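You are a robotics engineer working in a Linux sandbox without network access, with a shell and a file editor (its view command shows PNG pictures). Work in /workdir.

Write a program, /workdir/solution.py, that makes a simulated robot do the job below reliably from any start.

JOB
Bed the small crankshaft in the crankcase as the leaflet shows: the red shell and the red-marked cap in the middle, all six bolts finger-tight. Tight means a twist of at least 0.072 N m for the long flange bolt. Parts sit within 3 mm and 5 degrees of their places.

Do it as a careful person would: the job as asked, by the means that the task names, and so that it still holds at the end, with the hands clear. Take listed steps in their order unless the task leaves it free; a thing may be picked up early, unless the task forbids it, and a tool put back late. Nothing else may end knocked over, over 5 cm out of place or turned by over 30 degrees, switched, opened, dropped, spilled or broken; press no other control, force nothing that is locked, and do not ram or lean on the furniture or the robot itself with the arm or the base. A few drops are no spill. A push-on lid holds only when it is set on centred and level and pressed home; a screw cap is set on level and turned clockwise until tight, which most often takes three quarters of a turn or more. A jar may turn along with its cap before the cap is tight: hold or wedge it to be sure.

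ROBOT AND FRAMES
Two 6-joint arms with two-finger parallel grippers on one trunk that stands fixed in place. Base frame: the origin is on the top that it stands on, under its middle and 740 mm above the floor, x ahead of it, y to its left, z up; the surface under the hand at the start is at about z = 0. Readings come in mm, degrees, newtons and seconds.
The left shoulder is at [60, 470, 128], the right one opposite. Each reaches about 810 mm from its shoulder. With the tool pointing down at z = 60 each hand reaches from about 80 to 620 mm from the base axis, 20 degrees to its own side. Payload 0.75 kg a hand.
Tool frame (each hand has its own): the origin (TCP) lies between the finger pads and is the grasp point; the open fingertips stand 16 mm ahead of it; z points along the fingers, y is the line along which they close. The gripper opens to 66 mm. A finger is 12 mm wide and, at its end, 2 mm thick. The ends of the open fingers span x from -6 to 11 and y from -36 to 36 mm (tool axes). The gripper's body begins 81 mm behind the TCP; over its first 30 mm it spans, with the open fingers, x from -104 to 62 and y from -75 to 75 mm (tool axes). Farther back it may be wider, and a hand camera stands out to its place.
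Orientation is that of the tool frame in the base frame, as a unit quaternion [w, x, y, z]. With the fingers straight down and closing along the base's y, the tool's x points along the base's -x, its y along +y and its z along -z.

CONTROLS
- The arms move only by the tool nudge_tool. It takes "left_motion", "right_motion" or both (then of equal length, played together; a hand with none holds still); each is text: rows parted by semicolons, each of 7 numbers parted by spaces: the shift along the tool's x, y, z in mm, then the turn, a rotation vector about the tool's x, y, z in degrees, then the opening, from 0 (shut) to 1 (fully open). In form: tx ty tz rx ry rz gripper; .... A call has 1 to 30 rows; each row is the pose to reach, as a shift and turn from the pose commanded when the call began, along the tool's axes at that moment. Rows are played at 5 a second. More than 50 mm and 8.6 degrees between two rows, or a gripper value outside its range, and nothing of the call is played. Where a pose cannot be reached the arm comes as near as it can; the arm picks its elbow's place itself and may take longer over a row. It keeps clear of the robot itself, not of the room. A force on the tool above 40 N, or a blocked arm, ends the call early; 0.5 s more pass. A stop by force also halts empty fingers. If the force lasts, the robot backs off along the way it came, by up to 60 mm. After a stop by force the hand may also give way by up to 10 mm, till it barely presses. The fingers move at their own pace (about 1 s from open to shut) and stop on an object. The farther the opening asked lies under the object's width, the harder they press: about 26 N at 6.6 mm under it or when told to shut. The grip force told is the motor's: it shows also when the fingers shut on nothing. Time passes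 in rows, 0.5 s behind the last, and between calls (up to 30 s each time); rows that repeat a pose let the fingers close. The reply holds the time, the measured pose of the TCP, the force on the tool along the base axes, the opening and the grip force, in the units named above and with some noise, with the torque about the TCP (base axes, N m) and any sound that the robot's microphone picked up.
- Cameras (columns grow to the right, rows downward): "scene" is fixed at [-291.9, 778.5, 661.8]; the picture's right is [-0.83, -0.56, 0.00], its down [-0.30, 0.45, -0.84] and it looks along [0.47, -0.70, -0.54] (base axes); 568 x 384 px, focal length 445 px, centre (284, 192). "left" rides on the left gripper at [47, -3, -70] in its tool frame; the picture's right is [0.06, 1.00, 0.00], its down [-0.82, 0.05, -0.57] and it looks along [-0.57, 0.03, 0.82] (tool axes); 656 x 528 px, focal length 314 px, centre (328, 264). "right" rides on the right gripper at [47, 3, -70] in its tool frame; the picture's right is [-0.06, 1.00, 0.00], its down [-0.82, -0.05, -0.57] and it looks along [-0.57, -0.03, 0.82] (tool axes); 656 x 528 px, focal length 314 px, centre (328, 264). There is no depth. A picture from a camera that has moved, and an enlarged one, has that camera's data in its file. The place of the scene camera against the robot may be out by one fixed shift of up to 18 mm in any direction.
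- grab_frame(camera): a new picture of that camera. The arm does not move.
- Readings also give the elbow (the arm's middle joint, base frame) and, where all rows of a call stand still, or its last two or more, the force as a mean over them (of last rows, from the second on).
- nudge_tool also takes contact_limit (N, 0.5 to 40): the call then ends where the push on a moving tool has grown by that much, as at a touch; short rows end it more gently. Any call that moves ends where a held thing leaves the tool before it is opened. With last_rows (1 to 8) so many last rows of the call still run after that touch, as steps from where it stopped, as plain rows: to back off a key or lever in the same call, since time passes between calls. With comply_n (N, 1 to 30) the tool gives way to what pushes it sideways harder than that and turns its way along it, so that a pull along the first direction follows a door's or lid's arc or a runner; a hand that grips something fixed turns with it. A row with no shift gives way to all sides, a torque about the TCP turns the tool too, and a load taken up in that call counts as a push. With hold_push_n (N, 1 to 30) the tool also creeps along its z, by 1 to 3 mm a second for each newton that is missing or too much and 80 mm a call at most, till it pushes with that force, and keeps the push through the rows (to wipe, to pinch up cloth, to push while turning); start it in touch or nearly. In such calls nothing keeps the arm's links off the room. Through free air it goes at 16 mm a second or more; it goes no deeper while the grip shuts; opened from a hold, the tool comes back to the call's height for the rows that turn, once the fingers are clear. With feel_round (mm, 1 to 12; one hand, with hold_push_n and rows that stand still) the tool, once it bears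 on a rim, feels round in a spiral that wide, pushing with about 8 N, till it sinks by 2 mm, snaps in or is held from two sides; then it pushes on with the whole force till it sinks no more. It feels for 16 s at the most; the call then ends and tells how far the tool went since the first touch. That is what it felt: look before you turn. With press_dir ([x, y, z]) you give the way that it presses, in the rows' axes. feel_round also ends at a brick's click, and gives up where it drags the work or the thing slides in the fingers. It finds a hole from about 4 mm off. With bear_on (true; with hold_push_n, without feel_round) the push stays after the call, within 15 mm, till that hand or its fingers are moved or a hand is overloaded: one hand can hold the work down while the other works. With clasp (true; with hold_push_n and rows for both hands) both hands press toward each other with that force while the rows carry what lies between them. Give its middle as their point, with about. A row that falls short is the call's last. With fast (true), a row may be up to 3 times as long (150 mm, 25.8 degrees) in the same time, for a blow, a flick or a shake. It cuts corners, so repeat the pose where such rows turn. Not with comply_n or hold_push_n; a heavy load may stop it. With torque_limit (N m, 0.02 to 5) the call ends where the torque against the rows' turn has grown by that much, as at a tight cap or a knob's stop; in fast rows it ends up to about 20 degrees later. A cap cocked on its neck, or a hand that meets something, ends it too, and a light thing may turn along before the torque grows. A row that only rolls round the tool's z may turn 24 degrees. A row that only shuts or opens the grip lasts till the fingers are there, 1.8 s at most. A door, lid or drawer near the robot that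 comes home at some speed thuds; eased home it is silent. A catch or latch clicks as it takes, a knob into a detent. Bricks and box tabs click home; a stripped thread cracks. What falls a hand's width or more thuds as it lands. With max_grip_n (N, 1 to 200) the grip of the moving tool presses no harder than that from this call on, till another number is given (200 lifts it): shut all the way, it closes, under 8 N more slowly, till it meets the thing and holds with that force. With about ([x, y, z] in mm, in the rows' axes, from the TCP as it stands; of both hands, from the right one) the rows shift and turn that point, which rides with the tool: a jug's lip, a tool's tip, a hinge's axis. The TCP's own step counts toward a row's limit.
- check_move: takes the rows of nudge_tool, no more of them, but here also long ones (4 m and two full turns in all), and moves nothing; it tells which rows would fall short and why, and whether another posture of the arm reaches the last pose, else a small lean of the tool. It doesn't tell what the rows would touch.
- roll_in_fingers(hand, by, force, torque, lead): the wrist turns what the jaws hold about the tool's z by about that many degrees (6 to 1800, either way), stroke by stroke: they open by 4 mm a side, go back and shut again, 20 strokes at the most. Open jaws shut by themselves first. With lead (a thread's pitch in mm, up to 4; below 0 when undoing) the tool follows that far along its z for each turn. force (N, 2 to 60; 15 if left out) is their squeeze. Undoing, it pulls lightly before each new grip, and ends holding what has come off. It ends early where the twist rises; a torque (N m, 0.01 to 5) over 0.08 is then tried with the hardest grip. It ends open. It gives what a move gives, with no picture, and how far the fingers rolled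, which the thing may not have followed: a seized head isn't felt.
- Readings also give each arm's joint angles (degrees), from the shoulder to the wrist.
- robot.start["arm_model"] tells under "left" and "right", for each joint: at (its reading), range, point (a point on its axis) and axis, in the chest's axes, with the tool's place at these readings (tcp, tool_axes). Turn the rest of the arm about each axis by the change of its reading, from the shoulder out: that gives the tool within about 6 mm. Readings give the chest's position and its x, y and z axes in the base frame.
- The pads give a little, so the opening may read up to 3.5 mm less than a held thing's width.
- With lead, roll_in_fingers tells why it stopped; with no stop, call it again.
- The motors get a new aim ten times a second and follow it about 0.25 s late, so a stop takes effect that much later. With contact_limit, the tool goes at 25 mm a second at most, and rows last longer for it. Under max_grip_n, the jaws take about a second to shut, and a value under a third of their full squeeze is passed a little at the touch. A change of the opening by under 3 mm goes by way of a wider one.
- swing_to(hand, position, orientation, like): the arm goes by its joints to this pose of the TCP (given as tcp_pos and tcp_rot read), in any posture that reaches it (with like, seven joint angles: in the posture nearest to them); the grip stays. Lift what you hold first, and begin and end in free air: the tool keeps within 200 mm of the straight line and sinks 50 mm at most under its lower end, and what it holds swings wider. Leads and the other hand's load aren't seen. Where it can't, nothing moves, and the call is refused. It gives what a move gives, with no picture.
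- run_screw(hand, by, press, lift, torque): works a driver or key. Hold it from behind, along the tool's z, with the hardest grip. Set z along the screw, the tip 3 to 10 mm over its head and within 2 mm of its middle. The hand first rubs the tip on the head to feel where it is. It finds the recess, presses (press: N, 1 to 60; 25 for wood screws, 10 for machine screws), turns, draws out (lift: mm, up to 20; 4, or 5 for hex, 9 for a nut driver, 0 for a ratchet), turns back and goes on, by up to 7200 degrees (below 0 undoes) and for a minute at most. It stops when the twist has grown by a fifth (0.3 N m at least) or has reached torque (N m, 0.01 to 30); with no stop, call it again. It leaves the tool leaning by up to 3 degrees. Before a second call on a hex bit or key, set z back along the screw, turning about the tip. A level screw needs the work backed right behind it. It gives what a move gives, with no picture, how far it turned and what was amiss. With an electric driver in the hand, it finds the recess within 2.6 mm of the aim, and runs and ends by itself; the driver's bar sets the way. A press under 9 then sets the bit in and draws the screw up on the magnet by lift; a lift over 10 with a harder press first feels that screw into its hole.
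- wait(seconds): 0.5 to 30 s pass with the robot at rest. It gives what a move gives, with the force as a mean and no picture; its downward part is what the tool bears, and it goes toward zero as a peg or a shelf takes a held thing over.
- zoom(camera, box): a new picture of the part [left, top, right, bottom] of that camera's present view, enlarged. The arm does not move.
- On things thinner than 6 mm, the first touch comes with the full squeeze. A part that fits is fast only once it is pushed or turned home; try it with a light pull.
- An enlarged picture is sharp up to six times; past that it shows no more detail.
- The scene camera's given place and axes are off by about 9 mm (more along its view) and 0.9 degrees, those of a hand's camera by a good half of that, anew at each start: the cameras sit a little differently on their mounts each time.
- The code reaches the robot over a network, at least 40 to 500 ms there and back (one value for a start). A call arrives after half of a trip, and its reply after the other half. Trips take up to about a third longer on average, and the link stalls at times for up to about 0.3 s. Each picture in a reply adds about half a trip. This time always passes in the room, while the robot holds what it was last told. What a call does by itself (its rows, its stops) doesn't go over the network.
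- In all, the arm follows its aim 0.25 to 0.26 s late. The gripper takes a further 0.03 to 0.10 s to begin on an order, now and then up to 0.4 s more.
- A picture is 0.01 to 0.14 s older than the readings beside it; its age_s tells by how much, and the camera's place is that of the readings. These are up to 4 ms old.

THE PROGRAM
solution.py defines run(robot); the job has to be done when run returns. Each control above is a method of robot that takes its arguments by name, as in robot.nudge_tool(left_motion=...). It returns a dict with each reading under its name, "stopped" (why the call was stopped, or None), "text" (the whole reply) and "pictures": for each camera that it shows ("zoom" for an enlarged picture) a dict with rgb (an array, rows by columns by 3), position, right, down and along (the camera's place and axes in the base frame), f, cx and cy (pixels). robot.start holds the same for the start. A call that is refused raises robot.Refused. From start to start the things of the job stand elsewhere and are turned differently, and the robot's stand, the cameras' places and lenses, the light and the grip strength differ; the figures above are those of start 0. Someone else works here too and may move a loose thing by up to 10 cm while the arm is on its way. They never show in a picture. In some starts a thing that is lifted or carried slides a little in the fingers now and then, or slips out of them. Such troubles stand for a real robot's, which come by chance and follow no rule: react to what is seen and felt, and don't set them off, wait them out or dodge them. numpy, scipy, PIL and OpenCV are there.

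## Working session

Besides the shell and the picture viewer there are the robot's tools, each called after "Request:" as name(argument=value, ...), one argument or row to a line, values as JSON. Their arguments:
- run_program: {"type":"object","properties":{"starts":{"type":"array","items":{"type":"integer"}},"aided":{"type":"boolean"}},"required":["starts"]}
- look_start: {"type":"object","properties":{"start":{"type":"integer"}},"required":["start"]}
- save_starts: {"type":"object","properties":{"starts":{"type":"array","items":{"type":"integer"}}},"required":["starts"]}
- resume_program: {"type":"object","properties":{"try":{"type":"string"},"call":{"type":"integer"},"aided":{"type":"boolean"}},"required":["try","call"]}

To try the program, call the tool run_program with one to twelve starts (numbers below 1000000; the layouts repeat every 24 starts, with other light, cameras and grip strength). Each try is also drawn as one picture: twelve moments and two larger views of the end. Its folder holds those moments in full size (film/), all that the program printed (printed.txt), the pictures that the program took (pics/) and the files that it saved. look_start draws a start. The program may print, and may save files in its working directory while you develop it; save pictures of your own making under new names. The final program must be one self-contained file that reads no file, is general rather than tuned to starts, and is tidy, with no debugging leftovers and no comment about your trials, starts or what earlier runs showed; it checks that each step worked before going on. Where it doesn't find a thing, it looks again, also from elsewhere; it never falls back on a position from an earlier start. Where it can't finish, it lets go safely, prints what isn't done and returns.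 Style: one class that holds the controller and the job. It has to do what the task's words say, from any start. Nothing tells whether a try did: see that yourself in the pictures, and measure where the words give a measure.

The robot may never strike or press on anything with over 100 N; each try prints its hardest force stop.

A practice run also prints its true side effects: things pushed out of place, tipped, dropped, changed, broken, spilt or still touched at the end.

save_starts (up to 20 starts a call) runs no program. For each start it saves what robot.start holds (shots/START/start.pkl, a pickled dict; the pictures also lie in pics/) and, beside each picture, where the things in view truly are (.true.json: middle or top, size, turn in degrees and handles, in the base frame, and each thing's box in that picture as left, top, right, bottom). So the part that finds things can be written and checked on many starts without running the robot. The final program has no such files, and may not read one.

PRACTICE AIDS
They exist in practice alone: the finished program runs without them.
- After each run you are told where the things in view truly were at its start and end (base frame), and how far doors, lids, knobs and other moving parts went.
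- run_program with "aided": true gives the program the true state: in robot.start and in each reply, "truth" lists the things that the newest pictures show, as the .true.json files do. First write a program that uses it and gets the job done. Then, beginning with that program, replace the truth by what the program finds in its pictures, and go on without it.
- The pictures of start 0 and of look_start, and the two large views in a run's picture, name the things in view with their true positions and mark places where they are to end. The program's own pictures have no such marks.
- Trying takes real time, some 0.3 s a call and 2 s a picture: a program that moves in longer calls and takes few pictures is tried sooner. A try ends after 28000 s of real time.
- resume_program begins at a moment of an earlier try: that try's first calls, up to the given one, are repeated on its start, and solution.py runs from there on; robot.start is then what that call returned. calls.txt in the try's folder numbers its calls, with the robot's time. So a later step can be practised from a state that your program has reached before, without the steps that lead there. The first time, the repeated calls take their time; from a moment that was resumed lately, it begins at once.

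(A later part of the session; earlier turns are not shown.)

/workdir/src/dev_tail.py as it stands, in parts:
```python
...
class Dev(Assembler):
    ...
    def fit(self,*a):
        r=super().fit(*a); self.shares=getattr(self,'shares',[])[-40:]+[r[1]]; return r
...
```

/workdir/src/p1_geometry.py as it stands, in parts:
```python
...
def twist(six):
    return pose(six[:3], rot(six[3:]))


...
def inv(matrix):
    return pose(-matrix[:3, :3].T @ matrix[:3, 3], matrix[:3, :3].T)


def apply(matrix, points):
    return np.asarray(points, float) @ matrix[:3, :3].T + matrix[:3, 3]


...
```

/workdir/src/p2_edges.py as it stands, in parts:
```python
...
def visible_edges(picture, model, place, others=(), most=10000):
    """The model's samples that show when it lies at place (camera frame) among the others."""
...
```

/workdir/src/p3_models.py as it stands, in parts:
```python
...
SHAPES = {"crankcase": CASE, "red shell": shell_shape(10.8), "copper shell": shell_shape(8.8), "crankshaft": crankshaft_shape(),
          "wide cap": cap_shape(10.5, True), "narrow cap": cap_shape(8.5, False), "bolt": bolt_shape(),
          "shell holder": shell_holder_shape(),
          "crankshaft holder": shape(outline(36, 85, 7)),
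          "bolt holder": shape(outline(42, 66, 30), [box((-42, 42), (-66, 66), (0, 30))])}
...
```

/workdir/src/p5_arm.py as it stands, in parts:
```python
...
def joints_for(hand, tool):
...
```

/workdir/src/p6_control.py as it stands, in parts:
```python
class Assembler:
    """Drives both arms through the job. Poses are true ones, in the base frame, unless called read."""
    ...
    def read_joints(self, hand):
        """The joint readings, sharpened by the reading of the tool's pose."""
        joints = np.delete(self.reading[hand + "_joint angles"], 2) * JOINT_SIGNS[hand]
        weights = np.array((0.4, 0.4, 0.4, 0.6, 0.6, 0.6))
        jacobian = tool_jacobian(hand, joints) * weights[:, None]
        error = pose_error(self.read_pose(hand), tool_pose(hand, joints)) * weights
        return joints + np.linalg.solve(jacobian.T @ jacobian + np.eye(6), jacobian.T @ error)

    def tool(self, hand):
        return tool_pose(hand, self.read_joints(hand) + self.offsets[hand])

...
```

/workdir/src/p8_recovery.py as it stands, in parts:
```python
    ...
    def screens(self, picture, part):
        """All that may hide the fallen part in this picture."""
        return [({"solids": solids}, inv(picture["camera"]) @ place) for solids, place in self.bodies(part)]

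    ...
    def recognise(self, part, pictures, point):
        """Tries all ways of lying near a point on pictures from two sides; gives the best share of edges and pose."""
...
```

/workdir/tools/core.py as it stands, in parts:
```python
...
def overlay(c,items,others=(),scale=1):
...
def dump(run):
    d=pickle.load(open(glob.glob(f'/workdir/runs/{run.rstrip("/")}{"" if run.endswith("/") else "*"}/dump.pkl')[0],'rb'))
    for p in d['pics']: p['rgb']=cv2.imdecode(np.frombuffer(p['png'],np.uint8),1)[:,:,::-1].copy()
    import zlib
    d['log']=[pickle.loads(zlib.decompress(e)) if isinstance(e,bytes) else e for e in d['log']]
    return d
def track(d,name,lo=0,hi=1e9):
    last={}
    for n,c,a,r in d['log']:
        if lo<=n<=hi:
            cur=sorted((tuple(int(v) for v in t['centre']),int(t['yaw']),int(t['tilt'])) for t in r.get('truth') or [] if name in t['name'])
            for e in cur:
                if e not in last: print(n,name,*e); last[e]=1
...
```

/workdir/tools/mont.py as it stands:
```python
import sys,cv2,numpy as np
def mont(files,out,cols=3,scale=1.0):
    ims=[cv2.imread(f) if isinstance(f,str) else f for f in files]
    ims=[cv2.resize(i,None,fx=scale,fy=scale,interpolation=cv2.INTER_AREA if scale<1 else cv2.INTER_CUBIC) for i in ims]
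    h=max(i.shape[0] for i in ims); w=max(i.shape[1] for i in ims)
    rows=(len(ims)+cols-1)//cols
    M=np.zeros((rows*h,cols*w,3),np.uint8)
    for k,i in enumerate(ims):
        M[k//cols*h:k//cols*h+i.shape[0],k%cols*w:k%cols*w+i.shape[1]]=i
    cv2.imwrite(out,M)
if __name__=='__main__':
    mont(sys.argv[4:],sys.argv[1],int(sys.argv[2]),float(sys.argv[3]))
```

```bash
cd /workdir && cat > tools/tightlog.py <<'EOF'
import sys; sys.path.insert(0,'/workdir/tools')
from core import *
free=[];freeg=[];big=[]
for run in sys.argv[1:]:
    d=dump(run+'/'); N=open(f'/workdir/runs/{run}/notes.txt').read().split('\n')
    marks=[int(l.split()[0]) for l in N if 'MARK tighten' in l]; ends=[int(l.split()[0]) for l in N if ' run in' in l]
    for m in marks:
        e=min(x for x in ends if x>m); ang=0; g0=None; seq=[]
        for n,c,a,r in d['log']:
            if not m<n<=e or c!='nudge_tool': continue
            h='left' if 'left_motion' in a else 'right'; row=[float(v) for v in a[h+'_motion'].split(';')[-1].split()]
            if row[6]==0 and abs(row[5])<1: g0=r[h+'_finger_gap']
            elif row[6]==0:
                ang+=row[5]; T=r[h+'_wrist_torque'][2]; g=r[h+'_finger_gap']-g0
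                if ang<=1980 and abs(ang%180)<1: big.append((T,g))
                if 1980<ang<=2100: free.append(T); freeg.append(g)
                if ang>2100: seq.append(f"{T*100:.0f}/{g:+.1f}")
        print(run[9:],h[0],int(ang),'g0',g0,' '.join(seq[:9]))
print('free',np.percentile(free,[0,5,50,95,99,100]),np.percentile(freeg,[0,5,50,95,99,100]),'big',np.percentile(big,[0,5,50,95,99,100],axis=0).T)
EOF
python3 tools/tightlog.py 039_start{13,35,45,42,4,11,16,21,12}
```

```text
13 l 2180 g0 12.1 7/+0.0 10/+0.0 10/+0.0 32/+0.0
13 l 2198 g0 11.9 7/+0.0 9/+0.0 9/+0.0 17/+0.0 38/+0.4 -2/+0.4
13 l 2180 g0 12.0 10/+0.0 12/+0.0 12/+0.0 36/+0.1
13 l 2240 g0 13.0 14/+0.0 14/+0.0 9/+0.0 12/+0.0 5/+0.0 27/+0.1 27/+0.9
13 l 2200 g0 13.3 13/+0.0 11/+0.0 13/+0.0 37/+0.1 25/+1.3
13 l 2198 g0 12.0 10/-0.1 11/-0.1 11/-0.1 16/-0.1 41/+0.4 -8/+0.4
35 l 2258 g0 11.8 12/+0.0 11/+0.0 14/+0.0 12/+0.0 12/+0.0 15/+0.0 36/+0.1 40/+1.4 -2/+1.4
35 l 2240 g0 11.8 14/+0.0 13/+0.0 14/+0.0 16/+0.0 10/+0.0 12/+0.0 35/+0.1
35 l 2200 g0 12.1 13/+0.0 14/-0.1 15/-0.1 17/+0.0 45/+0.2
35 l 2180 g0 11.9 9/-0.1 13/-0.1 11/-0.1 37/+0.0
35 r 2200 g0 11.8 12/+0.0 10/+0.0 13/+0.0 16/+0.0 39/+0.3
35 r 2180 g0 11.8 12/+0.0 15/+0.0 15/+0.0 40/+0.3
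45 r 2180 g0 12.3 8/+0.0 8/+0.0 14/+0.0 34/+0.3
45 l 2403 g0 15.0 8/+0.0 8/+0.0 8/+0.0 6/+0.0 7/+0.0 11/+0.0 5/+0.0 5/+0.0 11/+0.0
45 r 2260 g0 13.5 10/+0.0 9/+0.0 10/+0.0 11/+0.0 11/+0.0 13/+0.0 34/-0.2 22/+1.2
45 r 2200 g0 13.5 8/+0.0 13/+0.0 12/+0.0 32/+0.6 28/+1.7
45 l 2158 g0 12.0 15/+0.0 33/+0.4 21/+1.8 1/+1.7
45 r 2198 g0 12.1 8/+0.0 12/+0.0 13/+0.0 32/+0.0 29/+1.4 0/+1.4
42 r 2200 g0 13.0 8/+0.0 12/+0.0 12/+0.0 33/+0.1 27/+1.5
42 l 2198 g0 11.7 15/+0.0 10/+0.0 16/+0.0 35/+0.0 41/+1.2 6/+1.2
42 r 2180 g0 11.9 8/+0.0 7/+0.0 9/+0.0 31/+0.0
42 r 2200 g0 13.0 13/+0.0 13/+0.0 11/+0.0 32/+0.1 38/+1.2
42 l 3060 g0 11.7 11/-0.1 13/-0.1 9/-0.1 13/+0.0 14/+0.0 17/+0.0 23/+0.0 17/+0.0 15/+0.0
42 r 2200 g0 12.0 10/+0.0 7/+0.0 6/+0.0 16/+0.0 41/+0.3
4 r 2180 g0 11.8 11/+0.0 8/+0.0 10/+0.0 33/+0.1
4 l 2180 g0 12.2 11/+0.0 11/+0.0 15/+0.0 33/+0.0
4 r 2180 g0 12.0 11/+0.0 14/+0.0 14/+0.0 35/+0.3
4 r 2180 g0 11.9 8/+0.0 12/+0.0 11/+0.0 36/+0.1
4 l 2200 g0 12.2 16/+0.0 12/+0.0 17/+0.0 17/-0.1 41/+0.1
4 r 2378 g0 12.0 7/+0.0 10/+0.0 10/+0.0 18/-0.1 14/-7.5 21/-9.4 -13/-14.8 10/-14.8 7/-14.8
11 l 2200 g0 12.4 15/+0.0 12/+0.0 17/+0.0 31/+0.1 34/+0.3
11 l 2240 g0 11.8 12/+0.0 12/+0.0 17/+0.0 11/+0.0 14/+0.0 12/+0.0 40/+0.1
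11 l 2200 g0 12.6 14/+0.0 14/+0.0 16/+0.0 38/+0.1 33/+0.9
11 l 2200 g0 12.0 10/+0.0 11/+0.0 10/+0.0 16/+0.0 43/+0.1
11 r 2180 g0 11.7 13/+0.0 9/+0.0 11/+0.0 37/+0.1
11 r 2180 g0 11.8 8/+0.0 10/+0.0 14/+0.0 36/+0.1
16 r 2500 g0 0.4 16/+0.0 10/+0.0 11/+0.0 13/+0.0 10/+0.0 9/+0.0 16/+0.0 14/+0.0 8/+0.0
16 l 2180 g0 11.8 12/+0.0 15/+0.0 13/+0.0 39/+0.0
16 l 2180 g0 11.7 9/+0.0 11/+0.0 8/+0.0 38/+0.1
16 l 2180 g0 12.1 15/+0.0 13/+0.0 13/+0.0 39/+0.4
16 l 2218 g0 11.8 11/+0.0 12/+0.0 9/+0.0 15/+0.0 24/+0.0 45/+0.6 11/+0.6
16 r 2440 g0 12.7 9/-0.6 16/-0.6 13/-0.6 14/-0.1 16/-0.1 12/-0.2 7/-0.3 7/-0.3 14/-0.4
21 r 2200 g0 12.1 7/+0.0 10/+0.0 13/+0.0 17/+0.0 35/+0.6
21 l 2200 g0 13.5 8/-0.1 12/-0.1 13/-0.1 28/+0.1 29/+1.5
21 r 2198 g0 11.9 12/+0.0 11/+0.0 9/+0.0 19/+0.0 35/+0.5 -4/+0.5
21 r 2218 g0 11.8 11/+0.0 7/+0.0 9/+0.0 8/+0.0 15/+0.0 34/+0.4 -3/+0.4
21 l 2240 g0 10.8 11/+0.0 10/+0.0 15/+0.0 30/+0.1 20/+0.6 15/-0.9 44/-1.7
21 r 2198 g0 11.9 9/+0.0 6/+0.0 13/+0.0 36/+0.3 28/+1.4 -6/+1.4
12 r 2200 g0 13.3 12/+0.0 10/+0.0 12/+0.0 28/+0.1 22/+1.2
12 l 3060 g0 13.5 10/+0.0 10/+0.0 8/+0.0 11/+0.0 28/+0.4 10/+0.5 21/-1.4 13/-9.4 -14/-11.8
12 r 2180 g0 12.2 6/+0.0 9/+0.0 12/+0.0 31/+0.2
12 r 2180 g0 12.2 6/+0.0 10/+0.0 15/+0.0 33/+0.1
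12 l 2200 g0 13.3 10/+0.0 9/+0.0 10/+0.0 27/+0.4 21/+1.4
12 r 2200 g0 13.4 3/+0.0 9/+0.0 14/+0.0 25/+0.5 24/+1.6
free [0.04 0.06 0.11 0.16 0.18 0.18] [-0.6 -0.1  0.   0.   0.   0. ] big [[ 0.    0.05  0.1   0.15  0.16  0.38]
 [-4.2  -0.1   0.    0.    0.1   0.6 ]]
```

```bash
cd /workdir && cat > /tmp/v.py <<'EOF'
import sys; sys.path.insert(0,'/workdir/tools')
from core import *
for run,idx in (('039_start45',(1,2)),('039_start42',(4,)),('039_start4',(5,)),('039_start16',(0,5)),('039_start21',(4,)),('039_start12',(0,1))):
    d=dump(run+'/'); N=open(f'/workdir/runs/{run}/notes.txt').read().split('\n')
    marks=[int(l.split()[0]) for l in N if 'MARK tighten' in l]; ends=[int(l.split()[0]) for l in N if ' run in' in l]
    for i in idx:
        m=marks[i]; e=min(x for x in ends if x>m); seq=[]; st=d['marks'][m]
        bolt=[b for b in st['things'] if b['kind']=='bolt'][i]
        A=Assembler.__new__(Assembler); A.offsets=st['offsets']
        for n,c,a,r in d['log']:
            if not m<n<=e or c!='nudge_tool': continue
            h='left' if 'left_motion' in a else 'right'; row=[float(v) for v in a[h+'_motion'].split(';')[-1].split()]
            if row[6]==0 and abs(row[5])<1:
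                A.reading=r; T=A.tool(h); o=apply(inv(T),bolt['place'][:3,3]); seq.append(f"{r[h+'_finger_gap']:.1f}({o[0]:+.1f},{o[1]:+.1f},{T[2,3]-100:.0f})")
            elif row[6]==0 and abs(row[5])>100: last=r
        print(run[9:],m,h,bolt['place'][:3,3].round(),' '.join(seq))
        print('   ',[l[:100] for l in N if l and m<int(l.split()[0])<=e and ('standing' in l or '>>' in l)][:4])
EOF
python3 /tmp/v.py
```

```text
45 1277 left [185.  46. 108.] 15.3(+1.5,-0.3,21) 15.3(+4.5,-0.0,19) 15.1(+3.8,+0.1,20) 15.2(+4.0,+0.1,19) 15.1(+3.1,+0.1,17) 15.1(+2.9,+0.1,17) 15.2(+2.1,+0.2,17) 15.2(+3.0,+0.0,17) 15.4(+4.2,-0.1,17) 15.1(+2.4,+0.0,17) 0.0(+20.3,+4.7,12) 0.0(+0.5,-33.9,15) 0.0(-9.4,-45.4,15) 15.0(-31.6,-41.0,18)
    ['1284 t1948  standing bolt 0.94 [-0.8 -0.8 -0.0 0.0 -0.0 -5.5] at [185.9 47.0 107.7]', '1384 t2088 nudge_tool >> stopped in row 2 (left hand): the force on the tool passed its limit at 49 ', '1385 t2089 nudge_tool >> stopped in row 4 (left hand): the force on the tool passed its limit at 42 ', '1398 t2104 nudge_tool >> stopped in row 4 (left hand): the force on the tool passed its limit at 48 ']
45 1499 right [185. -85. 108.] 11.8(-0.1,-0.4,28) 12.1(-0.8,-0.7,28) 11.9(-0.0,-0.6,26) 11.8(-0.8,-0.7,26) 11.9(-0.2,-0.8,26) 12.1(+1.3,-0.7,25) 12.1(+0.0,-0.8,24) 11.9(+0.1,-0.6,23) 12.0(-0.9,-0.6,23) 12.2(-0.6,-0.6,23) 12.3(+0.3,-0.7,22) 12.2(-0.9,-0.6,20) 12.3(-0.2,-0.8,20) 13.5(+0.8,+1.0,19)
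    ['1506 t2255  standing bolt 0.92 [-0.3 -0.0 0.0 -0.0 0.0 1.1] at [185.3 -85.3 107.8]']
42 1354 left [139.  47. 108.] 11.7(+4.1,-0.9,28) 11.6(+3.6,-0.5,27) 11.9(+3.7,-0.6,26) 12.0(+4.4,-0.6,25) 13.5(+4.1,-0.5,26) 13.0(+4.9,-0.5,25) 11.7(+5.2,-0.6,24) 13.3(+3.6,-0.4,24) 11.9(+4.6,-0.4,23) 11.8(+5.3,-0.3,22) 13.6(+5.1,-0.6,22) 11.8(+4.1,-0.7,22) 11.8(+4.9,-0.5,21) 0.0(-5.4,-10.2,20) 11.9(+3.8,-0.4,19) 11.9(+5.7,-0.5,20) 11.7(+2.6,-0.6,21)
    ['1361 t2318  standing bolt 0.88 [0.2 0.4 -0.0 0.0 -0.0 1.8] at [139.2 47.8 108.0]']
4 1786 right [193. -85. 108.] 11.6(+0.0,-0.4,29) 11.5(-1.3,-0.6,27) 11.6(-0.6,-0.7,26) 11.7(-1.2,-0.4,25) 11.7(-1.5,-0.6,25) 11.8(-0.9,-0.6,25) 11.9(-0.8,-0.6,24) 11.8(-1.9,-0.7,23) 11.7(-0.9,-0.4,23) 11.8(-0.3,-0.7,22) 11.8(-0.9,-0.6,22) 11.8(-0.5,-0.5,21) 14.8(-2.1,-0.6,17) 12.0(+0.5,-0.7,21)
    ['1793 t2670  standing bolt 0.92 [0.4 -0.0 -0.0 0.0 0.0 -3.4] at [193.0 -85.0 108.0]', '1910 t2828 nudge_tool >> stopped in row 2 (right hand): the held thing left the tool; the commanded ']
16 1012 right [165. -46. 109.] 15.1(-2.2,+1.3,24) 14.9(-3.3,+1.2,21) 14.9(-2.3,+1.1,23) 14.6(-2.7,+1.1,24) 15.0(-3.2,+1.0,20) 0.4(-13.4,+2.1,18) 15.1(-3.2,+1.2,17) 14.9(-0.5,+1.2,19) 15.2(-2.3,+1.2,17) 14.5(-3.4,+1.3,17) 0.0(-13.4,+3.6,14) 14.9(-2.1,+1.1,17) 14.8(-1.2,+1.2,17) 0.4(-13.1,+4.7,14) 0.4(+4.2,+14.3,11)
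    ['1019 t1479  standing bolt 0.9 [-0.5 0.7 -0.0 -0.0 0.0 1.7] at [165.7 -45.1 109.5]']
16 1714 right [113. -46. 108.] 15.1(-2.2,+0.3,23) 15.3(-2.6,+0.1,21) 14.8(-2.6,+0.2,23) 14.7(-3.8,+0.3,19) 15.1(-2.3,+0.3,19) 15.1(-3.7,+0.3,19) 15.2(-2.3,+0.3,20) 14.4(-4.4,+0.2,19) 14.9(-4.0,+0.3,17) 14.7(-1.5,+0.4,19) 14.3(-4.6,+0.2,17) 15.0(-3.6,+0.3,17) 14.7(-3.9,+0.3,17) 12.0(-2.5,+0.3,22) 12.7(-3.6,+0.5,22)
    ['1721 t2458  standing bolt 0.9 [0.2 0.2 -0.0 -0.0 0.0 -0.9] at [113.3 -45.9 108.1]', '1848 t2632 nudge_tool >> stopped in row 2 (right hand): the held thing left the tool; the commanded ']
21 1160 left [133.  46. 108.] 12.1(-0.3,-0.3,28) 12.0(-0.8,-0.4,28) 11.8(-0.8,-0.3,25) 12.2(-0.1,-0.6,26) 12.0(-1.3,-0.4,26) 11.8(-1.4,-0.5,25) 11.8(-0.4,-0.5,24) 11.7(-0.9,-0.6,24) 12.1(-0.9,-0.5,22) 12.0(-0.4,-0.4,22) 12.0(-1.0,-0.4,22) 11.5(-0.7,-0.4,22) 12.5(-0.6,-0.3,20) 10.8(-7.5,+0.2,20)
    ['1167 t1832  standing bolt 0.91 [-0.2 0.3 0.0 -0.0 0.0 2.9] at [133.0 45.8 107.8]']
12 858 right [130. -86. 108.] 11.9(+0.7,+0.3,28) 12.0(-0.3,+0.5,28) 12.1(+0.0,+0.4,28) 11.9(+0.0,+0.3,27) 12.2(+0.3,+0.3,26) 11.8(+0.2,+0.3,26) 11.6(+0.2,+0.3,25) 12.2(-0.4,+0.2,23) 12.1(-0.2,+0.3,23) 11.7(-0.4,+0.5,23) 12.3(-0.4,+0.2,22) 12.3(+0.2,+0.4,22) 12.1(+0.5,+0.4,21) 13.3(+1.0,+0.4,21)
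    ['864 t1396  standing bolt 0.91 [-0.3 0.1 -0.0 0.0 0.0 0.9] at [130.6 -85.8 108.3]']
12 1006 left [131.  45. 108.] 12.1(-0.4,-0.1,28) 12.1(-0.1,-0.5,28) 12.0(-1.6,-0.5,25) 11.9(+0.3,-0.4,26) 12.2(-0.5,-0.5,26) 11.9(+0.6,-0.5,26) 12.0(-0.5,-0.5,23) 12.0(-1.5,-0.5,28) 12.0(-0.1,-0.4,23) 12.1(+0.3,-0.4,23) 12.3(-0.6,-0.3,21) 12.3(+0.2,-0.4,21) 11.9(-0.5,-0.5,20) 0.2(-9.0,-1.4,22) 13.6(+1.8,-0.4,19) 0.1(-7.1,-8.3,21) 13.5(+0.5,-0.3,20)
    ['1013 t1635  standing bolt 0.88 [0.4 0.4 0.0 0.0 -0.0 0.5] at [131.5 45.8 108.0]', '1119 t1793 nudge_tool >> stopped in row 1 (left hand): the held thing left the tool; the commanded p', '1153 t1836 nudge_tool >> stopped in row 1 (left hand): the held thing left the tool; the commanded p', '1185 t1880 nudge_tool >> stopped in row 1 (left hand): the held thing left the tool; the commanded p']
```

```bash
cd /workdir && awk '$1>=1270 && $1<=1330' runs/039_start45/notes.txt | cut -c1-120; echo; awk '$1>=1005 && $1<=1050' runs/039_start16/notes.txt | cut -c1-120; echo; awk '$1>=1354 && $1<=1400' runs/039_start42/notes.txt | cut -c1-120
cat > /tmp/v.py <<'EOF'
import sys; sys.path.insert(0,'/workdir/tools')
from core import *
for run,m,h in (('039_start45',1277,'left'),('039_start16',1012,'right'),('039_start16',1714,'right'),('039_start42',1354,'left'),('039_start12',858,'right')):
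    d=dump(run+'/'); st=d['marks'][m]; print(run,st['load'],st['extra_push'][h].ravel())
EOF
python3 /tmp/v.py
```

```text
1271 t1926   resists True 0.34 0.24 12.0 12.3
1271 t1926  let go at [27.0 -3.4 33.0] gap 12.3 F [-0.7, -2.1, -0.1]
1275 t1932  run in True 2180 free 0.1 max 0.14
1277 t1933  case [0.4 0.1 -0.1 -0.1 0.1 -0.0]
1277 t1933 INSPECT bolt [26.5 0.0 28.4] 0.67 [-0.1 -0.1 0.0 0.0 -0.0 -11.7]
1277 t1933 TIGHT True
1277 t1933 MARK tighten
1284 t1948  standing bolt 0.94 [-0.8 -0.8 -0.0 0.0 -0.0 -5.5] at [185.9 47.0 107.7]
1299 t1970   settle False 12 [0.3 -1.1 6.9 -1.2 -0.4 0.0] z 127.73
1307 t1981   settle False 3 [0.7 -2.8 7.7 -1.2 -0.3 0.5] z 127.1
1315 t1992   settle False 3 [0.3 -2.7 6.1 -1.1 -0.3 -0.1] z 126.48
1323 t2003   settle False 3 [0.7 -2.8 6.4 -0.9 -0.2 0.8] z 125.85

1005 t1456   settle False 4 [-0.4 0.7 1.5 -0.2 0.0 -0.2] z 135.75
1006 t1457  let go at [29.4 0.2 40.6] gap 12.0 F [-0.1, -3.3, 0.2]
1012 t1465  case [0.3 0.2 0.4 -0.0 -0.0 0.0]
1012 t1465 INSPECT bolt [26.5 0.0 36.0] 0.76 [0.1 0.2 0.1 0.0 -0.0 -3.1]
1012 t1465 MARK tighten
1019 t1479  standing bolt 0.9 [-0.5 0.7 -0.0 -0.0 0.0 1.7] at [165.7 -45.1 109.5]
1035 t1505   settle False 12 [-0.0 2.0 5.6 0.9 -0.3 0.1] z 129.46
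1043 t1516   settle False 3 [-0.8 3.3 8.1 1.8 -0.4 0.3] z 128.84

1354 t2303  case [-0.5 0.1 -0.1 0.1 -0.1 -0.1]
1354 t2303 INSPECT bolt [-26.5 -66.0 28.4] 0.76 [0.2 -0.2 -0.1 0.0 0.0 -21.4]
1354 t2303 TIGHT True
1354 t2303 MARK tighten
1361 t2318  standing bolt 0.88 [0.2 0.4 -0.0 0.0 -0.0 1.8] at [139.2 47.8 108.0]
1376 t2344   settle False 12 [1.2 -3.4 0.8 -0.8 -0.3 -0.9] z 128.0
1384 t2356   settle False 3 [2.1 -3.8 0.3 -1.0 -0.6 -0.9] z 127.37
1392 t2368   settle False 3 [1.1 -3.1 0.8 -0.8 -0.4 -1.0] z 126.75
1400 t2381   settle False 3 [1.7 -4.2 1.2 -1.1 -0.6 -1.2] z 126.12
039_start45 {'left': np.float64(0.0), 'right': np.float64(0.0)} [ 0.13  1.16  0.14  0.09  0.06  0.11  0.22  0.55  0.13 -0.05  0.25  0.08]
039_start16 {'left': np.float64(0.0), 'right': np.float64(0.0)} [ 0.12  1.02  0.78 -0.08 -0.15 -0.11  0.14  0.49 -0.06  0.11  0.17  0.18]
039_start16 {'left': np.float64(0.0), 'right': np.float64(0.0)} [ 0.12  1.02  0.78 -0.08 -0.15 -0.11  0.14  0.49 -0.06  0.11  0.17  0.18]
039_start42 {'left': np.float64(0.0), 'right': np.float64(0.0)} [ 0.11  0.38 -0.08 -0.07  0.06  0.12  0.17  0.09  0.11 -0.04  0.09  0.06]
039_start12 {'left': np.float64(0.0), 'right': np.float64(0.0)} [ 0.17  0.11  0.11 -0.    0.07  0.09  0.18  0.24  0.07 -0.05 -0.15  0.53]
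```

```bash
cd /workdir && cat > /tmp/v.py <<'EOF'
import sys; sys.path.insert(0,'/workdir/tools')
from core import *
for run,m,h,e in (('039_start42',1354,'left',1378),('039_start45',1277,'left',1300)):
    d=dump(run+'/'); st=d['marks'][m]; A=Assembler.__new__(Assembler); A.offsets=st['offsets']; aim=st['aim'][h]
    for n,c,a,r in d['log']:
        if m<n<=e and c=='nudge_tool' and h+'_motion' in a:
            rows=np.array([[float(v) for v in x.split()] for x in a[h+'_motion'].split(';')]); first=aim@twist(rows[0,:6]); aim=aim@twist(rows[-1,:6]); A.reading=r
            if n>m+8: print(n,len(rows),'q',A.read_joints(h),'pulse',joints_for(h,first)-A.read_joints(h),'F',r[h+'_ft_force'])
EOF
python3 /tmp/v.py
```

```text
1363 17 q [ -79.72   14.97   86.39   -0.18   80.43 -136.19] pulse [-0.2  -1.28 -1.12  0.21  0.81 58.28] F [-1.5, 5.2, -1.3]
1364 7 q [ -79.83   15.16   87.77   -0.08   78.32 -136.61] pulse [-0.18 -0.52 -1.4  -0.01  1.95  0.46] F [0.0, 0.9, 4.0]
1365 3 q [ -79.83   15.66   88.3     0.     77.62 -137.02] pulse [-0.42 -0.29 -0.27  0.52 -1.01  0.38] F [0.5, -1.6, -0.2]
1366 3 q [ -79.8    15.91   88.27   -0.02   77.68 -136.62] pulse [-0.03 -0.51 -1.02  0.59 -1.12  0.74] F [-0.3, 0.1, -1.3]
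1367 3 q [ -79.82   15.89   87.8     0.01   77.7  -136.94] pulse [-0.48 -2.04 -0.66  0.64 -1.18  0.34] F [2.2, -5.1, 1.0]
1368 3 q [ -79.89   15.51   88.25    0.23   77.69 -137.21] pulse [-0.46 -1.8  -0.34  0.49 -1.22  0.28] F [-1.2, 2.7, -0.3]
1369 3 q [ -79.63   15.84   88.16    0.18   77.92 -136.61] pulse [ 0.22 -0.53 -0.9   0.59 -1.51  0.82] F [-0.4, 5.1, -1.6]
1370 3 q [ -79.73   15.73   88.05    0.09   77.52 -136.82] pulse [-0.6  -1.92 -0.84  0.76 -1.11  0.26] F [1.6, -5.4, 0.7]
1371 3 q [ -79.88   15.69   88.09    0.13   77.63 -137.11] pulse [-0.51 -1.15 -0.58  0.77 -1.22  0.34] F [0.8, -0.4, -0.6]
1372 3 q [ -79.87   15.69   88.08    0.21   77.71 -136.61] pulse [-0.1  -1.2  -0.54  0.69 -1.29  0.9 ] F [0.7, -1.1, -0.8]
1373 3 q [ -79.88   15.73   88.06    0.23   77.86 -136.8 ] pulse [-0.08 -1.23 -0.52  0.67 -1.45  0.29] F [-0.3, -1.4, 0.0]
1374 3 q [ -79.87   15.67   88.05    0.25   77.69 -136.8 ] pulse [-0.11 -1.14 -0.53  0.65 -1.28  0.09] F [1.9, -3.9, 0.2]
1375 3 q [ -79.87   15.67   88.27    0.24   77.62 -136.9 ] pulse [-0.09 -0.43 -0.76  0.67 -1.21  0.19] F [1.4, -2.4, 0.3]
1376 3 q [ -79.86   15.67   88.28    0.24   77.45 -137.01] pulse [-0.11 -0.34 -1.08  0.66 -1.04  0.21] F [-0.5, -1.9, 0.1]
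1377 3 q [ -79.58   15.71   88.15    0.41   77.49 -137.09] pulse [-0.39 -1.14 -0.64  0.22 -0.8   0.28] F [1.0, 1.1, 0.0]
1378 6 q [-79.67  15.7   87.8    0.1   76.6   -3.31] pulse [  -0.29   -1.13   -0.3     0.52    0.09 -110.99] F [2.1, -7.6, -0.4]
1286 16 q [ -72.61   17.39   84.39   -2.29   79.41 -127.79] pulse [ 0.2  -2.2  -1.15  0.06  1.25 56.55] F [-2.4, 6.9, 3.7]
1287 6 q [ -72.53   18.13   86.12   -2.19   76.9  -127.6 ] pulse [ 0.35 -0.89 -1.72 -0.04  2.36  0.03] F [0.8, -1.2, 2.4]
1288 3 q [ -72.48   18.12   86.41   -2.18   76.56 -127.61] pulse [ 0.51 -3.26 -1.92 -0.08  0.07 -0.  ] F [0.2, -1.8, 3.8]
1289 3 q [ -72.49   18.27   86.     -2.2    77.11 -127.62] pulse [ 0.06 -3.57 -1.71 -0.06  0.03 -0.01] F [-0.8, 2.1, 2.8]
1290 3 q [ -72.49   18.29   85.85   -2.12   76.9  -127.62] pulse [ 0.05 -3.59 -1.71 -0.15 -0.18 -0.01] F [0.4, -2.1, 2.6]
1291 3 q [ -72.49   18.05   86.02   -2.2    76.66 -127.62] pulse [ 0.05 -3.35 -2.04  0.02  0.02 -0.02] F [0.1, -2.0, 3.4]
1292 3 q [ -72.5    18.13   85.8    -2.14   76.95 -127.63] pulse [ 0.06 -3.43 -2.01 -0.13  0.11 -0.01] F [0.3, 1.4, 1.8]
1293 3 q [ -72.27   18.07   85.7    -1.99   76.82 -127.64] pulse [ 0.31 -3.37 -2.02 -0.22 -0.07  0.  ] F [0.4, -0.7, 2.1]
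1294 3 q [ -72.62   18.09   85.88   -2.19   76.69 -127.58] pulse [-0.26 -3.39 -2.19 -0.2   0.19 -0.07] F [-0.8, 1.6, 1.9]
1295 3 q [ -72.49   18.29   85.7    -2.14   76.82 -127.62] pulse [ 0.42 -3.6  -2.02 -0.12  0.16  0.02] F [0.4, -3.5, 2.9]
1296 3 q [ -72.49   18.34   85.7    -2.18   76.94 -127.62] pulse [ 0.03 -3.64 -2.02 -0.02 -0.06 -0.02] F [0.1, 2.6, 0.7]
1297 3 q [ -72.49   18.07   85.88   -2.2    76.63 -127.62] pulse [ 0.05 -3.37 -2.2  -0.05  0.1  -0.02] F [1.5, -2.2, 3.7]
1298 3 q [ -72.51   18.09   85.58   -2.2    76.81 -127.62] pulse [ 0.06 -3.39 -1.9  -0.06  0.15 -0.01] F [-0.4, -0.6, 3.6]
1299 3 q [ -72.46   18.47   85.45   -2.18   77.19 -127.61] pulse [ 0.4  -3.78 -1.77 -0.09 -0.28 -0.03] F [-0.2, 2.6, 0.3]
1300 3 q [ -72.47   18.5    85.45   -2.17   76.96 -127.62] pulse [ 0.04 -2.34 -0.84 -0.09 -0.06 -0.02] F [0.7, -1.1, 4.9]
```

```bash
cd /workdir && cat > /tmp/v.py <<'EOF'
import sys; sys.path.insert(0,'/workdir/tools')
from core import *
for run,ns,h in (('039_start45',range(272,284),'left'),('039_start16',range(313,322),'right'),('039_start42',(1143,1144),'left')):
    d=dump(run+'/')
    for n,c,a,r in d['log']:
        if n in ns:
            print(n,c,len(a.get(h+'_motion','').split(';')),a.get(h+'_motion','').split(';')[-1],r.get(h+'_tcp_pos'),r.get(h+'_ft_force'),r.get(h+'_finger_gap'))
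            if r.get('stopped') or 'out of reach' in r['text']: print('   ',[l for l in r['text'].split('\n') if not l.startswith(('t: ','left_','right_','chest','truth'))])
EOF
python3 /tmp/v.py;  awk '$1>=255 && $1<=292' runs/039_start45/notes.txt | cut -c1-120
```

```text
272 nudge_tool 3  0.029 0.139 0.169 -0.032 0.008 -0.045 0.000 [162.0, -18.9, 99.7] [2.5, -11.1, -13.9] 41.2
273 nudge_tool 3  -0.011 -0.221 -1.097 0.114 -0.012 0.040 0.000 [161.8, -18.1, 100.1] [2.6, -9.3, -14.6] 41.2
274 nudge_tool 3  0.027 0.146 -0.244 0.021 -0.023 0.053 0.000 [161.6, -17.9, 100.5] [1.9, -7.5, -14.8] 41.2
275 nudge_tool 3  0.011 0.191 -0.557 -0.006 0.034 -0.028 0.000 [161.7, -18.2, 101.1] [2.8, -11.7, -13.5] 41.2
276 nudge_tool 3  -0.079 -0.280 -1.082 0.171 -0.082 0.005 0.000 [161.6, -18.1, 100.8] [1.9, -10.6, -16.4] 41.2
277 nudge_tool 3  -0.125 -0.243 -0.412 0.099 -0.017 -0.049 0.000 [163.0, -18.8, 104.2] [1.8, -9.8, -13.8] 41.2
278 nudge_tool 3  0.438 0.665 -0.156 -0.090 0.041 0.053 0.000 [162.1, -17.9, 99.4] [0.6, 0.8, -2.8] 41.2
    ["left joints allow a turn about the tool's z of: [250.0, -100.0]"]
279 nudge_tool 5  0.026 -0.119 -0.686 0.419 -0.008 -0.265 0.000 [162.1, -17.8, 99.2] [1.2, -5.0, -1.1] 41.2
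280 nudge_tool 3  0.676 6.150 17.551 -2.370 0.616 -0.026 0.000 [162.0, -17.8, 99.1] [0.1, -2.6, 10.2] 41.2
281 nudge_tool 3  0.000 0.000 0.000 0.000 0.000 0.000 0.788 [162.0, -16.9, 97.3] [0.6, -3.2, 9.9] 52.2
282 nudge_tool 9  1.637 0.310 -43.078 -0.185 0.013 0.698 0.788 [160.7, -13.9, 131.1] [-0.3, -0.7, 2.3] 52.2
283 nudge_tool 3  0.000 0.000 0.000 0.000 0.000 0.000 1.000 [161.2, -13.7, 130.7] [0.3, -1.2, 1.8] 66.2
313 nudge_tool 3  -0.068 0.077 -0.610 -0.079 0.012 -0.021 0.000 [148.6, 14.7, 98.3] [2.8, 17.0, -10.9] 41.1
314 nudge_tool 3  -0.128 -0.210 0.041 0.038 -0.015 0.023 0.000 [148.8, 14.2, 96.5] [2.7, 12.9, -14.7] 41.1
315 nudge_tool 3  -0.339 0.297 0.042 -0.043 -0.018 0.039 0.000 [149.7, 14.3, 98.5] [0.6, 6.4, -14.6] 41.1
316 nudge_tool 3  0.228 -0.317 0.922 0.174 0.036 -0.020 0.000 [148.9, 14.7, 96.2] [-0.8, -2.4, -17.1] 41.1
317 nudge_tool 3  -0.091 -0.188 -0.149 -0.053 -0.014 -0.021 0.000 [149.1, 14.0, 95.7] [0.8, 4.0, -16.3] 41.1
318 nudge_tool 3  0.094 -0.034 -0.420 -0.056 0.002 0.024 0.000 [149.4, 14.1, 94.6] [0.5, 0.9, -2.3] 41.1
    ["right joints allow a turn about the tool's z of: [90.0, -250.0]"]
319 nudge_tool 5  0.269 1.620 -2.221 -0.694 -0.042 0.116 0.000 [149.4, 13.9, 94.3] [-1.4, -10.8, -7.8] 41.1
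320 nudge_tool 3  1.580 -5.182 17.014 2.497 0.502 -0.139 0.000 [149.6, 13.8, 94.4] [1.2, 0.7, 10.4] 41.1
321 nudge_tool 3  0.000 0.000 0.000 0.000 0.000 0.000 0.788 [150.5, 11.9, 92.1] [0.3, 1.5, 8.5] 51.7
1143 nudge_tool 6  0.000 0.000 0.000 0.000 0.000 135.000 0.000 [180.7, 42.8, 123.8] [-0.1, -0.9, 0.9] 0.0
    ["left joints allow a turn about the tool's z of: [270.0, -70.0]"]
1144 nudge_tool 7  0.000 0.000 0.000 -0.000 -0.000 -135.000 0.333 [183.5, 39.5, 125.3] [1.8, -5.8, -0.6] 22.3
    ['left hand out of reach, approached as far as the arm can: row 5 (row 5: joint 6 at its end (1 is at the shoulder); short by 1.0 mm and 14.0 degrees)']
260 t429   settle True 6 [-0.1 -0.2 -0.4 0.0 0.0 -0.0] z 129.28
263 t433  held crankshaft 0.87 [-0.0 -0.0 0.0 -0.0 0.0 -0.0]
263 t433  case [0.2 0.3 0.0 -0.0 0.1 -0.0]
270 t442   settle True 6 [0.1 0.7 0.7 0.1 0.1 -0.1] z 104.12
278 t452 nudge_tool >> stopped in row 3 (left hand): the force on the tool passed its limit at 40 N (the readings are fr
278 t452   settle False 7 [-0.2 -0.3 3.0 -0.2 -0.0 0.2] z 101.12
279 t453  let go at [0.4 0.7 9.9] gap 41.2 F [1.2, -5.0, -1.1]
285 t460  case [0.2 0.3 -0.1 -0.0 0.1 -0.0]
285 t460 INSPECT crankshaft [0.0 0.0 0.0] 0.82 [0.2 0.6 -0.2 -0.1 0.6 -0.0]
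285 t460 MARK install narrow cap
285 t460 TAKE right narrow cap [198.7 -391.2 0.1]
291 t472  standing narrow cap 0.9 [-0.3 -0.5 0.6 -0.0 0.0 -0.0] at [199.0 -390.7 0.7]
```

```bash
cd /workdir
cat > /tmp/v.py <<'EOF'
import sys; sys.path.insert(0,'/workdir/tools')
from core import *
d=dump('039_start45/')
for n,c,a,r in d['log'][:6]:
    if c=='swing_to': print(n,c,a,r['t'],r[a['hand']+'_tcp_pos'],[l for l in r['text'].split('\n') if not l.startswith(('t: ','left_','right_','chest','truth'))])
EOF
python3 /tmp/v.py;  awk '$1>=840' runs/039_start3/notes.txt | cut -c1-140 | head -70
```

```text
1 swing_to {'hand': 'left', 'position': [299.5448445592862, 469.1918750375304, 318.70720207424733], 'orientation': [np.float64(-0.0015334100734299564), np.float64(0.00030887771832360485), np.float64(0.9999983494661251), np.float64(0.0009242906076808262)], 'like': [0.3, -19.6, 0.0, 93.3, -0.1, 107.3, 0.2]} 0.8 [299.6, 469.1, 314.7] []
4 swing_to {'hand': 'right', 'position': [287.87380560354086, -304.4370852806704, 326.59014534471055], 'orientation': [np.float64(2.7457335457785917e-05), np.float64(-0.001075816241146332), np.float64(0.9999991652622151), np.float64(-0.0007150806830040547)], 'like': [36.0, -11.4, 0.0, 84.4, -0.1, 108.1, 35.9]} 6.3 [288.5, -303.9, 321.7] []
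840 t1642  case [-0.1 -0.4 0.0 0.1 -0.0 -0.2]
840 t1642 INSPECT bolt [-26.5 -66.0 36.0] 0.76 [-0.3 -0.2 0.1 0.0 0.0 -0.9]
840 t1642 TAKE left bolt [129.0 14.6 108.1]
848 t1660  standing bolt 0.76 [0.7 0.1 -0.0 -0.0 -0.0 -3.0] at [128.3 14.5 108.1]
853 t1670   settle True 3 [0.4 -0.4 -0.1 -0.1 -0.0 0.0] z 144.06
861 t1684   settle True 7 [-0.1 -0.3 0.1 -0.1 0.0 -0.0] z 128.06
864 t1689 nudge_tool >> stopped in row 8 (left hand): the held thing left the tool; the commanded pose is now the measured one
864 t1689  grasp False 0.1
864 t1689 taken bolt False 0.1
864 t1689  let go at [-30.0 -67.2 63.9] gap 0.1 F [0.5, -5.3, 3.0]
868 t1697 MARK hunt
876 t1710  examined [127.8 12.7 82.0] 0.36 [127.1 14.4 108.0] up [0.0 -0.0 1.0]
881 t1725  guesses [[47, 156, 9]]
889 t1746  examined [47.0 156.4 8.6] 0.24 [44.0 158.6 15.2] up [1.0 -0.0 0.1]
893 t1756  guesses [[54, 173, 9]]
899 t1770  examined [53.7 172.7 9.2] 0.12 [47.6 201.4 18.7] up [0.9 -0.0 0.3]
906 t1785  examined [181.6 14.6 108.0] 0.34 [177.1 12.5 108.4] up [-0.0 0.0 1.0]
910 t1796  guesses []
917 t1811  examined [128.4 80.4 108.0] 0.32 [126.7 82.7 107.7] up [-0.0 -0.0 1.0]
922 t1825  guesses []
928 t1839  examined [66.7 -195.7 43.7] 0.16 [76.0 -196.2 38.3] up [1.0 -0.0 0.1]
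932 t1852  guesses [[237, 161, 9], [473, 4, 9]]
938 t1865  examined [236.8 161.1 8.6] 0.22 [237.0 151.8 15.2] up [1.0 0.0 0.1]
945 t1881  examined [472.9 3.9 9.3] 0.15 [487.9 36.8 8.5] up [1.0 -0.0 0.1]
953 t1901  examined [21.8 -186.0 43.7] 0.23 [-9.7 -202.1 38.2] up [1.0 -0.0 0.1]
956 t1910  guesses [[466, -49, 8], [470, -29, 9]]
962 t1925  examined [465.9 -49.3 8.1] 0.41 [464.2 -58.8 10.2] up [0.0 -0.0 -1.0]
968 t1936  examined [470.4 -29.1 8.6] 0.35 [483.1 -37.3 8.5] up [1.0 0.0 0.1]
974 t1950  examined [57.1 -240.7 43.7] 0.3 [31.8 -257.4 38.2] up [1.0 -0.0 0.1]
978 t1964  guesses [[25, 366, 9], [-4, 386, 8]]
984 t1979  examined [24.8 366.2 9.3] 0.2 [9.7 365.0 8.0] up [1.0 0.0 0.1]
990 t1993  examined [-4.2 385.8 8.0] 0.13 [-14.7 394.1 8.0] up [1.0 -0.0 0.1]
996 t2004  examined [12.1 -231.0 43.7] 0.13 [9.7 -226.2 43.8] up [0.0 0.0 1.0]
999 t2013  guesses [[27, -367, 9], [-3, -383, 9], [14, -62, 57]]
1005 t2028  examined [27.4 -366.7 9.1] 0.19 [21.0 -367.2 8.4] up [1.0 -0.0 0.1]
1011 t2040  examined [-3.5 -383.2 8.6] 0.18 [-28.4 -408.0 8.2] up [1.0 0.0 0.1]
1015 t2052 nudge_tool >> right hand out of reach, approached as far as the arm can: row 5 (row 5: the arm would meet the robot's body; 
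1017 t2054  examined [14.1 -62.3 57.1] 0.0
1021 t2064  guesses [[104, 371, 27]]
1027 t2079  examined [104.4 371.4 27.3] 0.31 [107.6 371.4 8.1] up [1.0 -0.0 0.1]
1030 t2085  guesses [[108, -374, 27], [116, -381, 9]]
1036 t2102  examined [108.1 -373.5 27.4] 0.23 [113.4 -372.5 8.1] up [1.0 -0.0 0.1]
1042 t2115  examined [116.4 -381.4 8.6] 0.22 [123.3 -382.1 8.4] up [1.0 -0.0 0.1]
1045 t2122  guesses [[193, 477, 9]]
1051 t2136  examined [193.0 477.5 9.2] 0.25 [176.6 463.9 18.1] up [1.0 0.0 0.1]
1054 t2146  guesses [[189, -624, 8], [435, -567, 28], [494, -567, 27], [497, -590, 28]]
1060 t2162  examined [189.0 -623.5 8.3] 0.21 [157.9 -624.0 8.2] up [1.0 0.0 0.1]
1066 t2174  examined [435.3 -567.4 27.8] 0.18 [466.7 -587.1 8.3] up [1.0 0.0 0.1]
1072 t2185  examined [494.0 -567.3 27.3] 0.15 [515.8 -563.6 8.4] up [1.0 -0.0 0.1]
```

View /workdir/runs/039_start3/film.png

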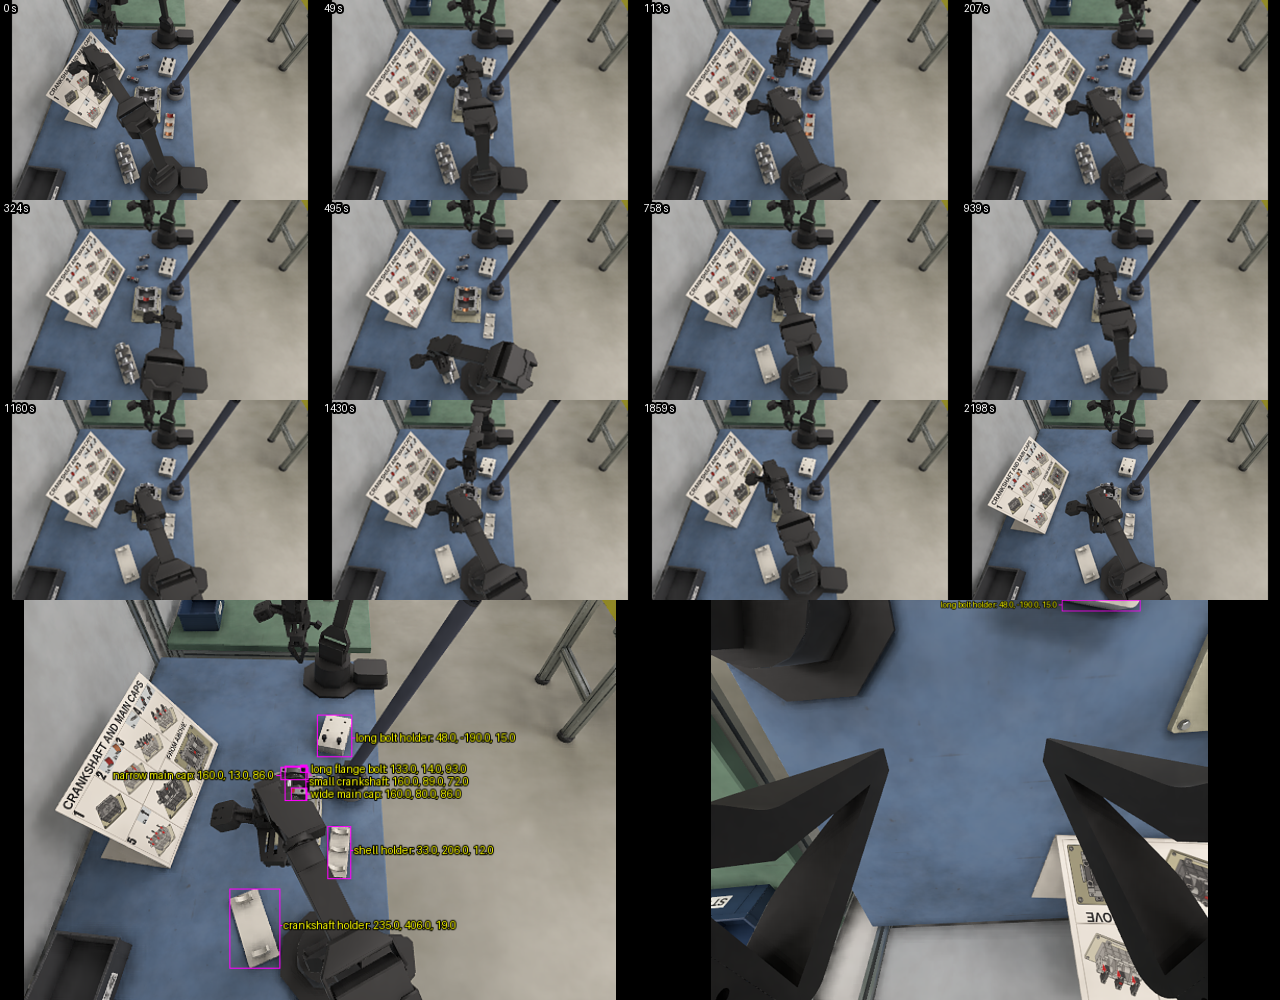

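```bash
cd /workdir && cat > /tmp/v.py <<'EOF'
import sys; sys.path.insert(0,'/workdir/tools')
from core import *
d=dump('039_start3/'); track(d,'leaflet')
st=d['marks'][868]; A=Assembler.__new__(Assembler); A.__dict__.update(st)
part=[t for t in A.things if t['kind']=='bolt' and t['in'] is None][0]
P=[p for p in d['pics'] if 868<p['n']<=876]; print([p['n'] for p in P])
s,pl=A.recognise(part,P,np.array((127.8,12.7,82))); print(s,pl[:3,3])
ims=[]
for p in P:
    o=[p['fingers']]+A.screens(p,part); r=A.fit(p,SHAPES['bolt'],pl,[.7]*6,1.5,o); print(r[1],r[0][:3,3],len(visible_edges(p,SHAPES['bolt'],inv(p['camera'])@pl,o)))
    ims.append(overlay(p,[(SHAPES['bolt'],inv(p['camera'])@r[0])],o))
import os; os.remove('view/a.png'); mont(ims,'view/a.png',2)
EOF
python3 /tmp/v.py
```

```text
1 leaflet (460, 7, 133) -103 0
943 leaflet (517, 47, 133) -102 0
946 leaflet (518, 47, 133) -102 0
957 leaflet (536, 47, 133) -98 0
963 leaflet (538, 46, 133) -97 0
[872, 876]
0.3588770053475936 [127.14  14.36 108.  ]
0.0 [127.14  14.36 108.  ] 0
0.6577540106951871 [127.4   13.64 107.96] 187
```

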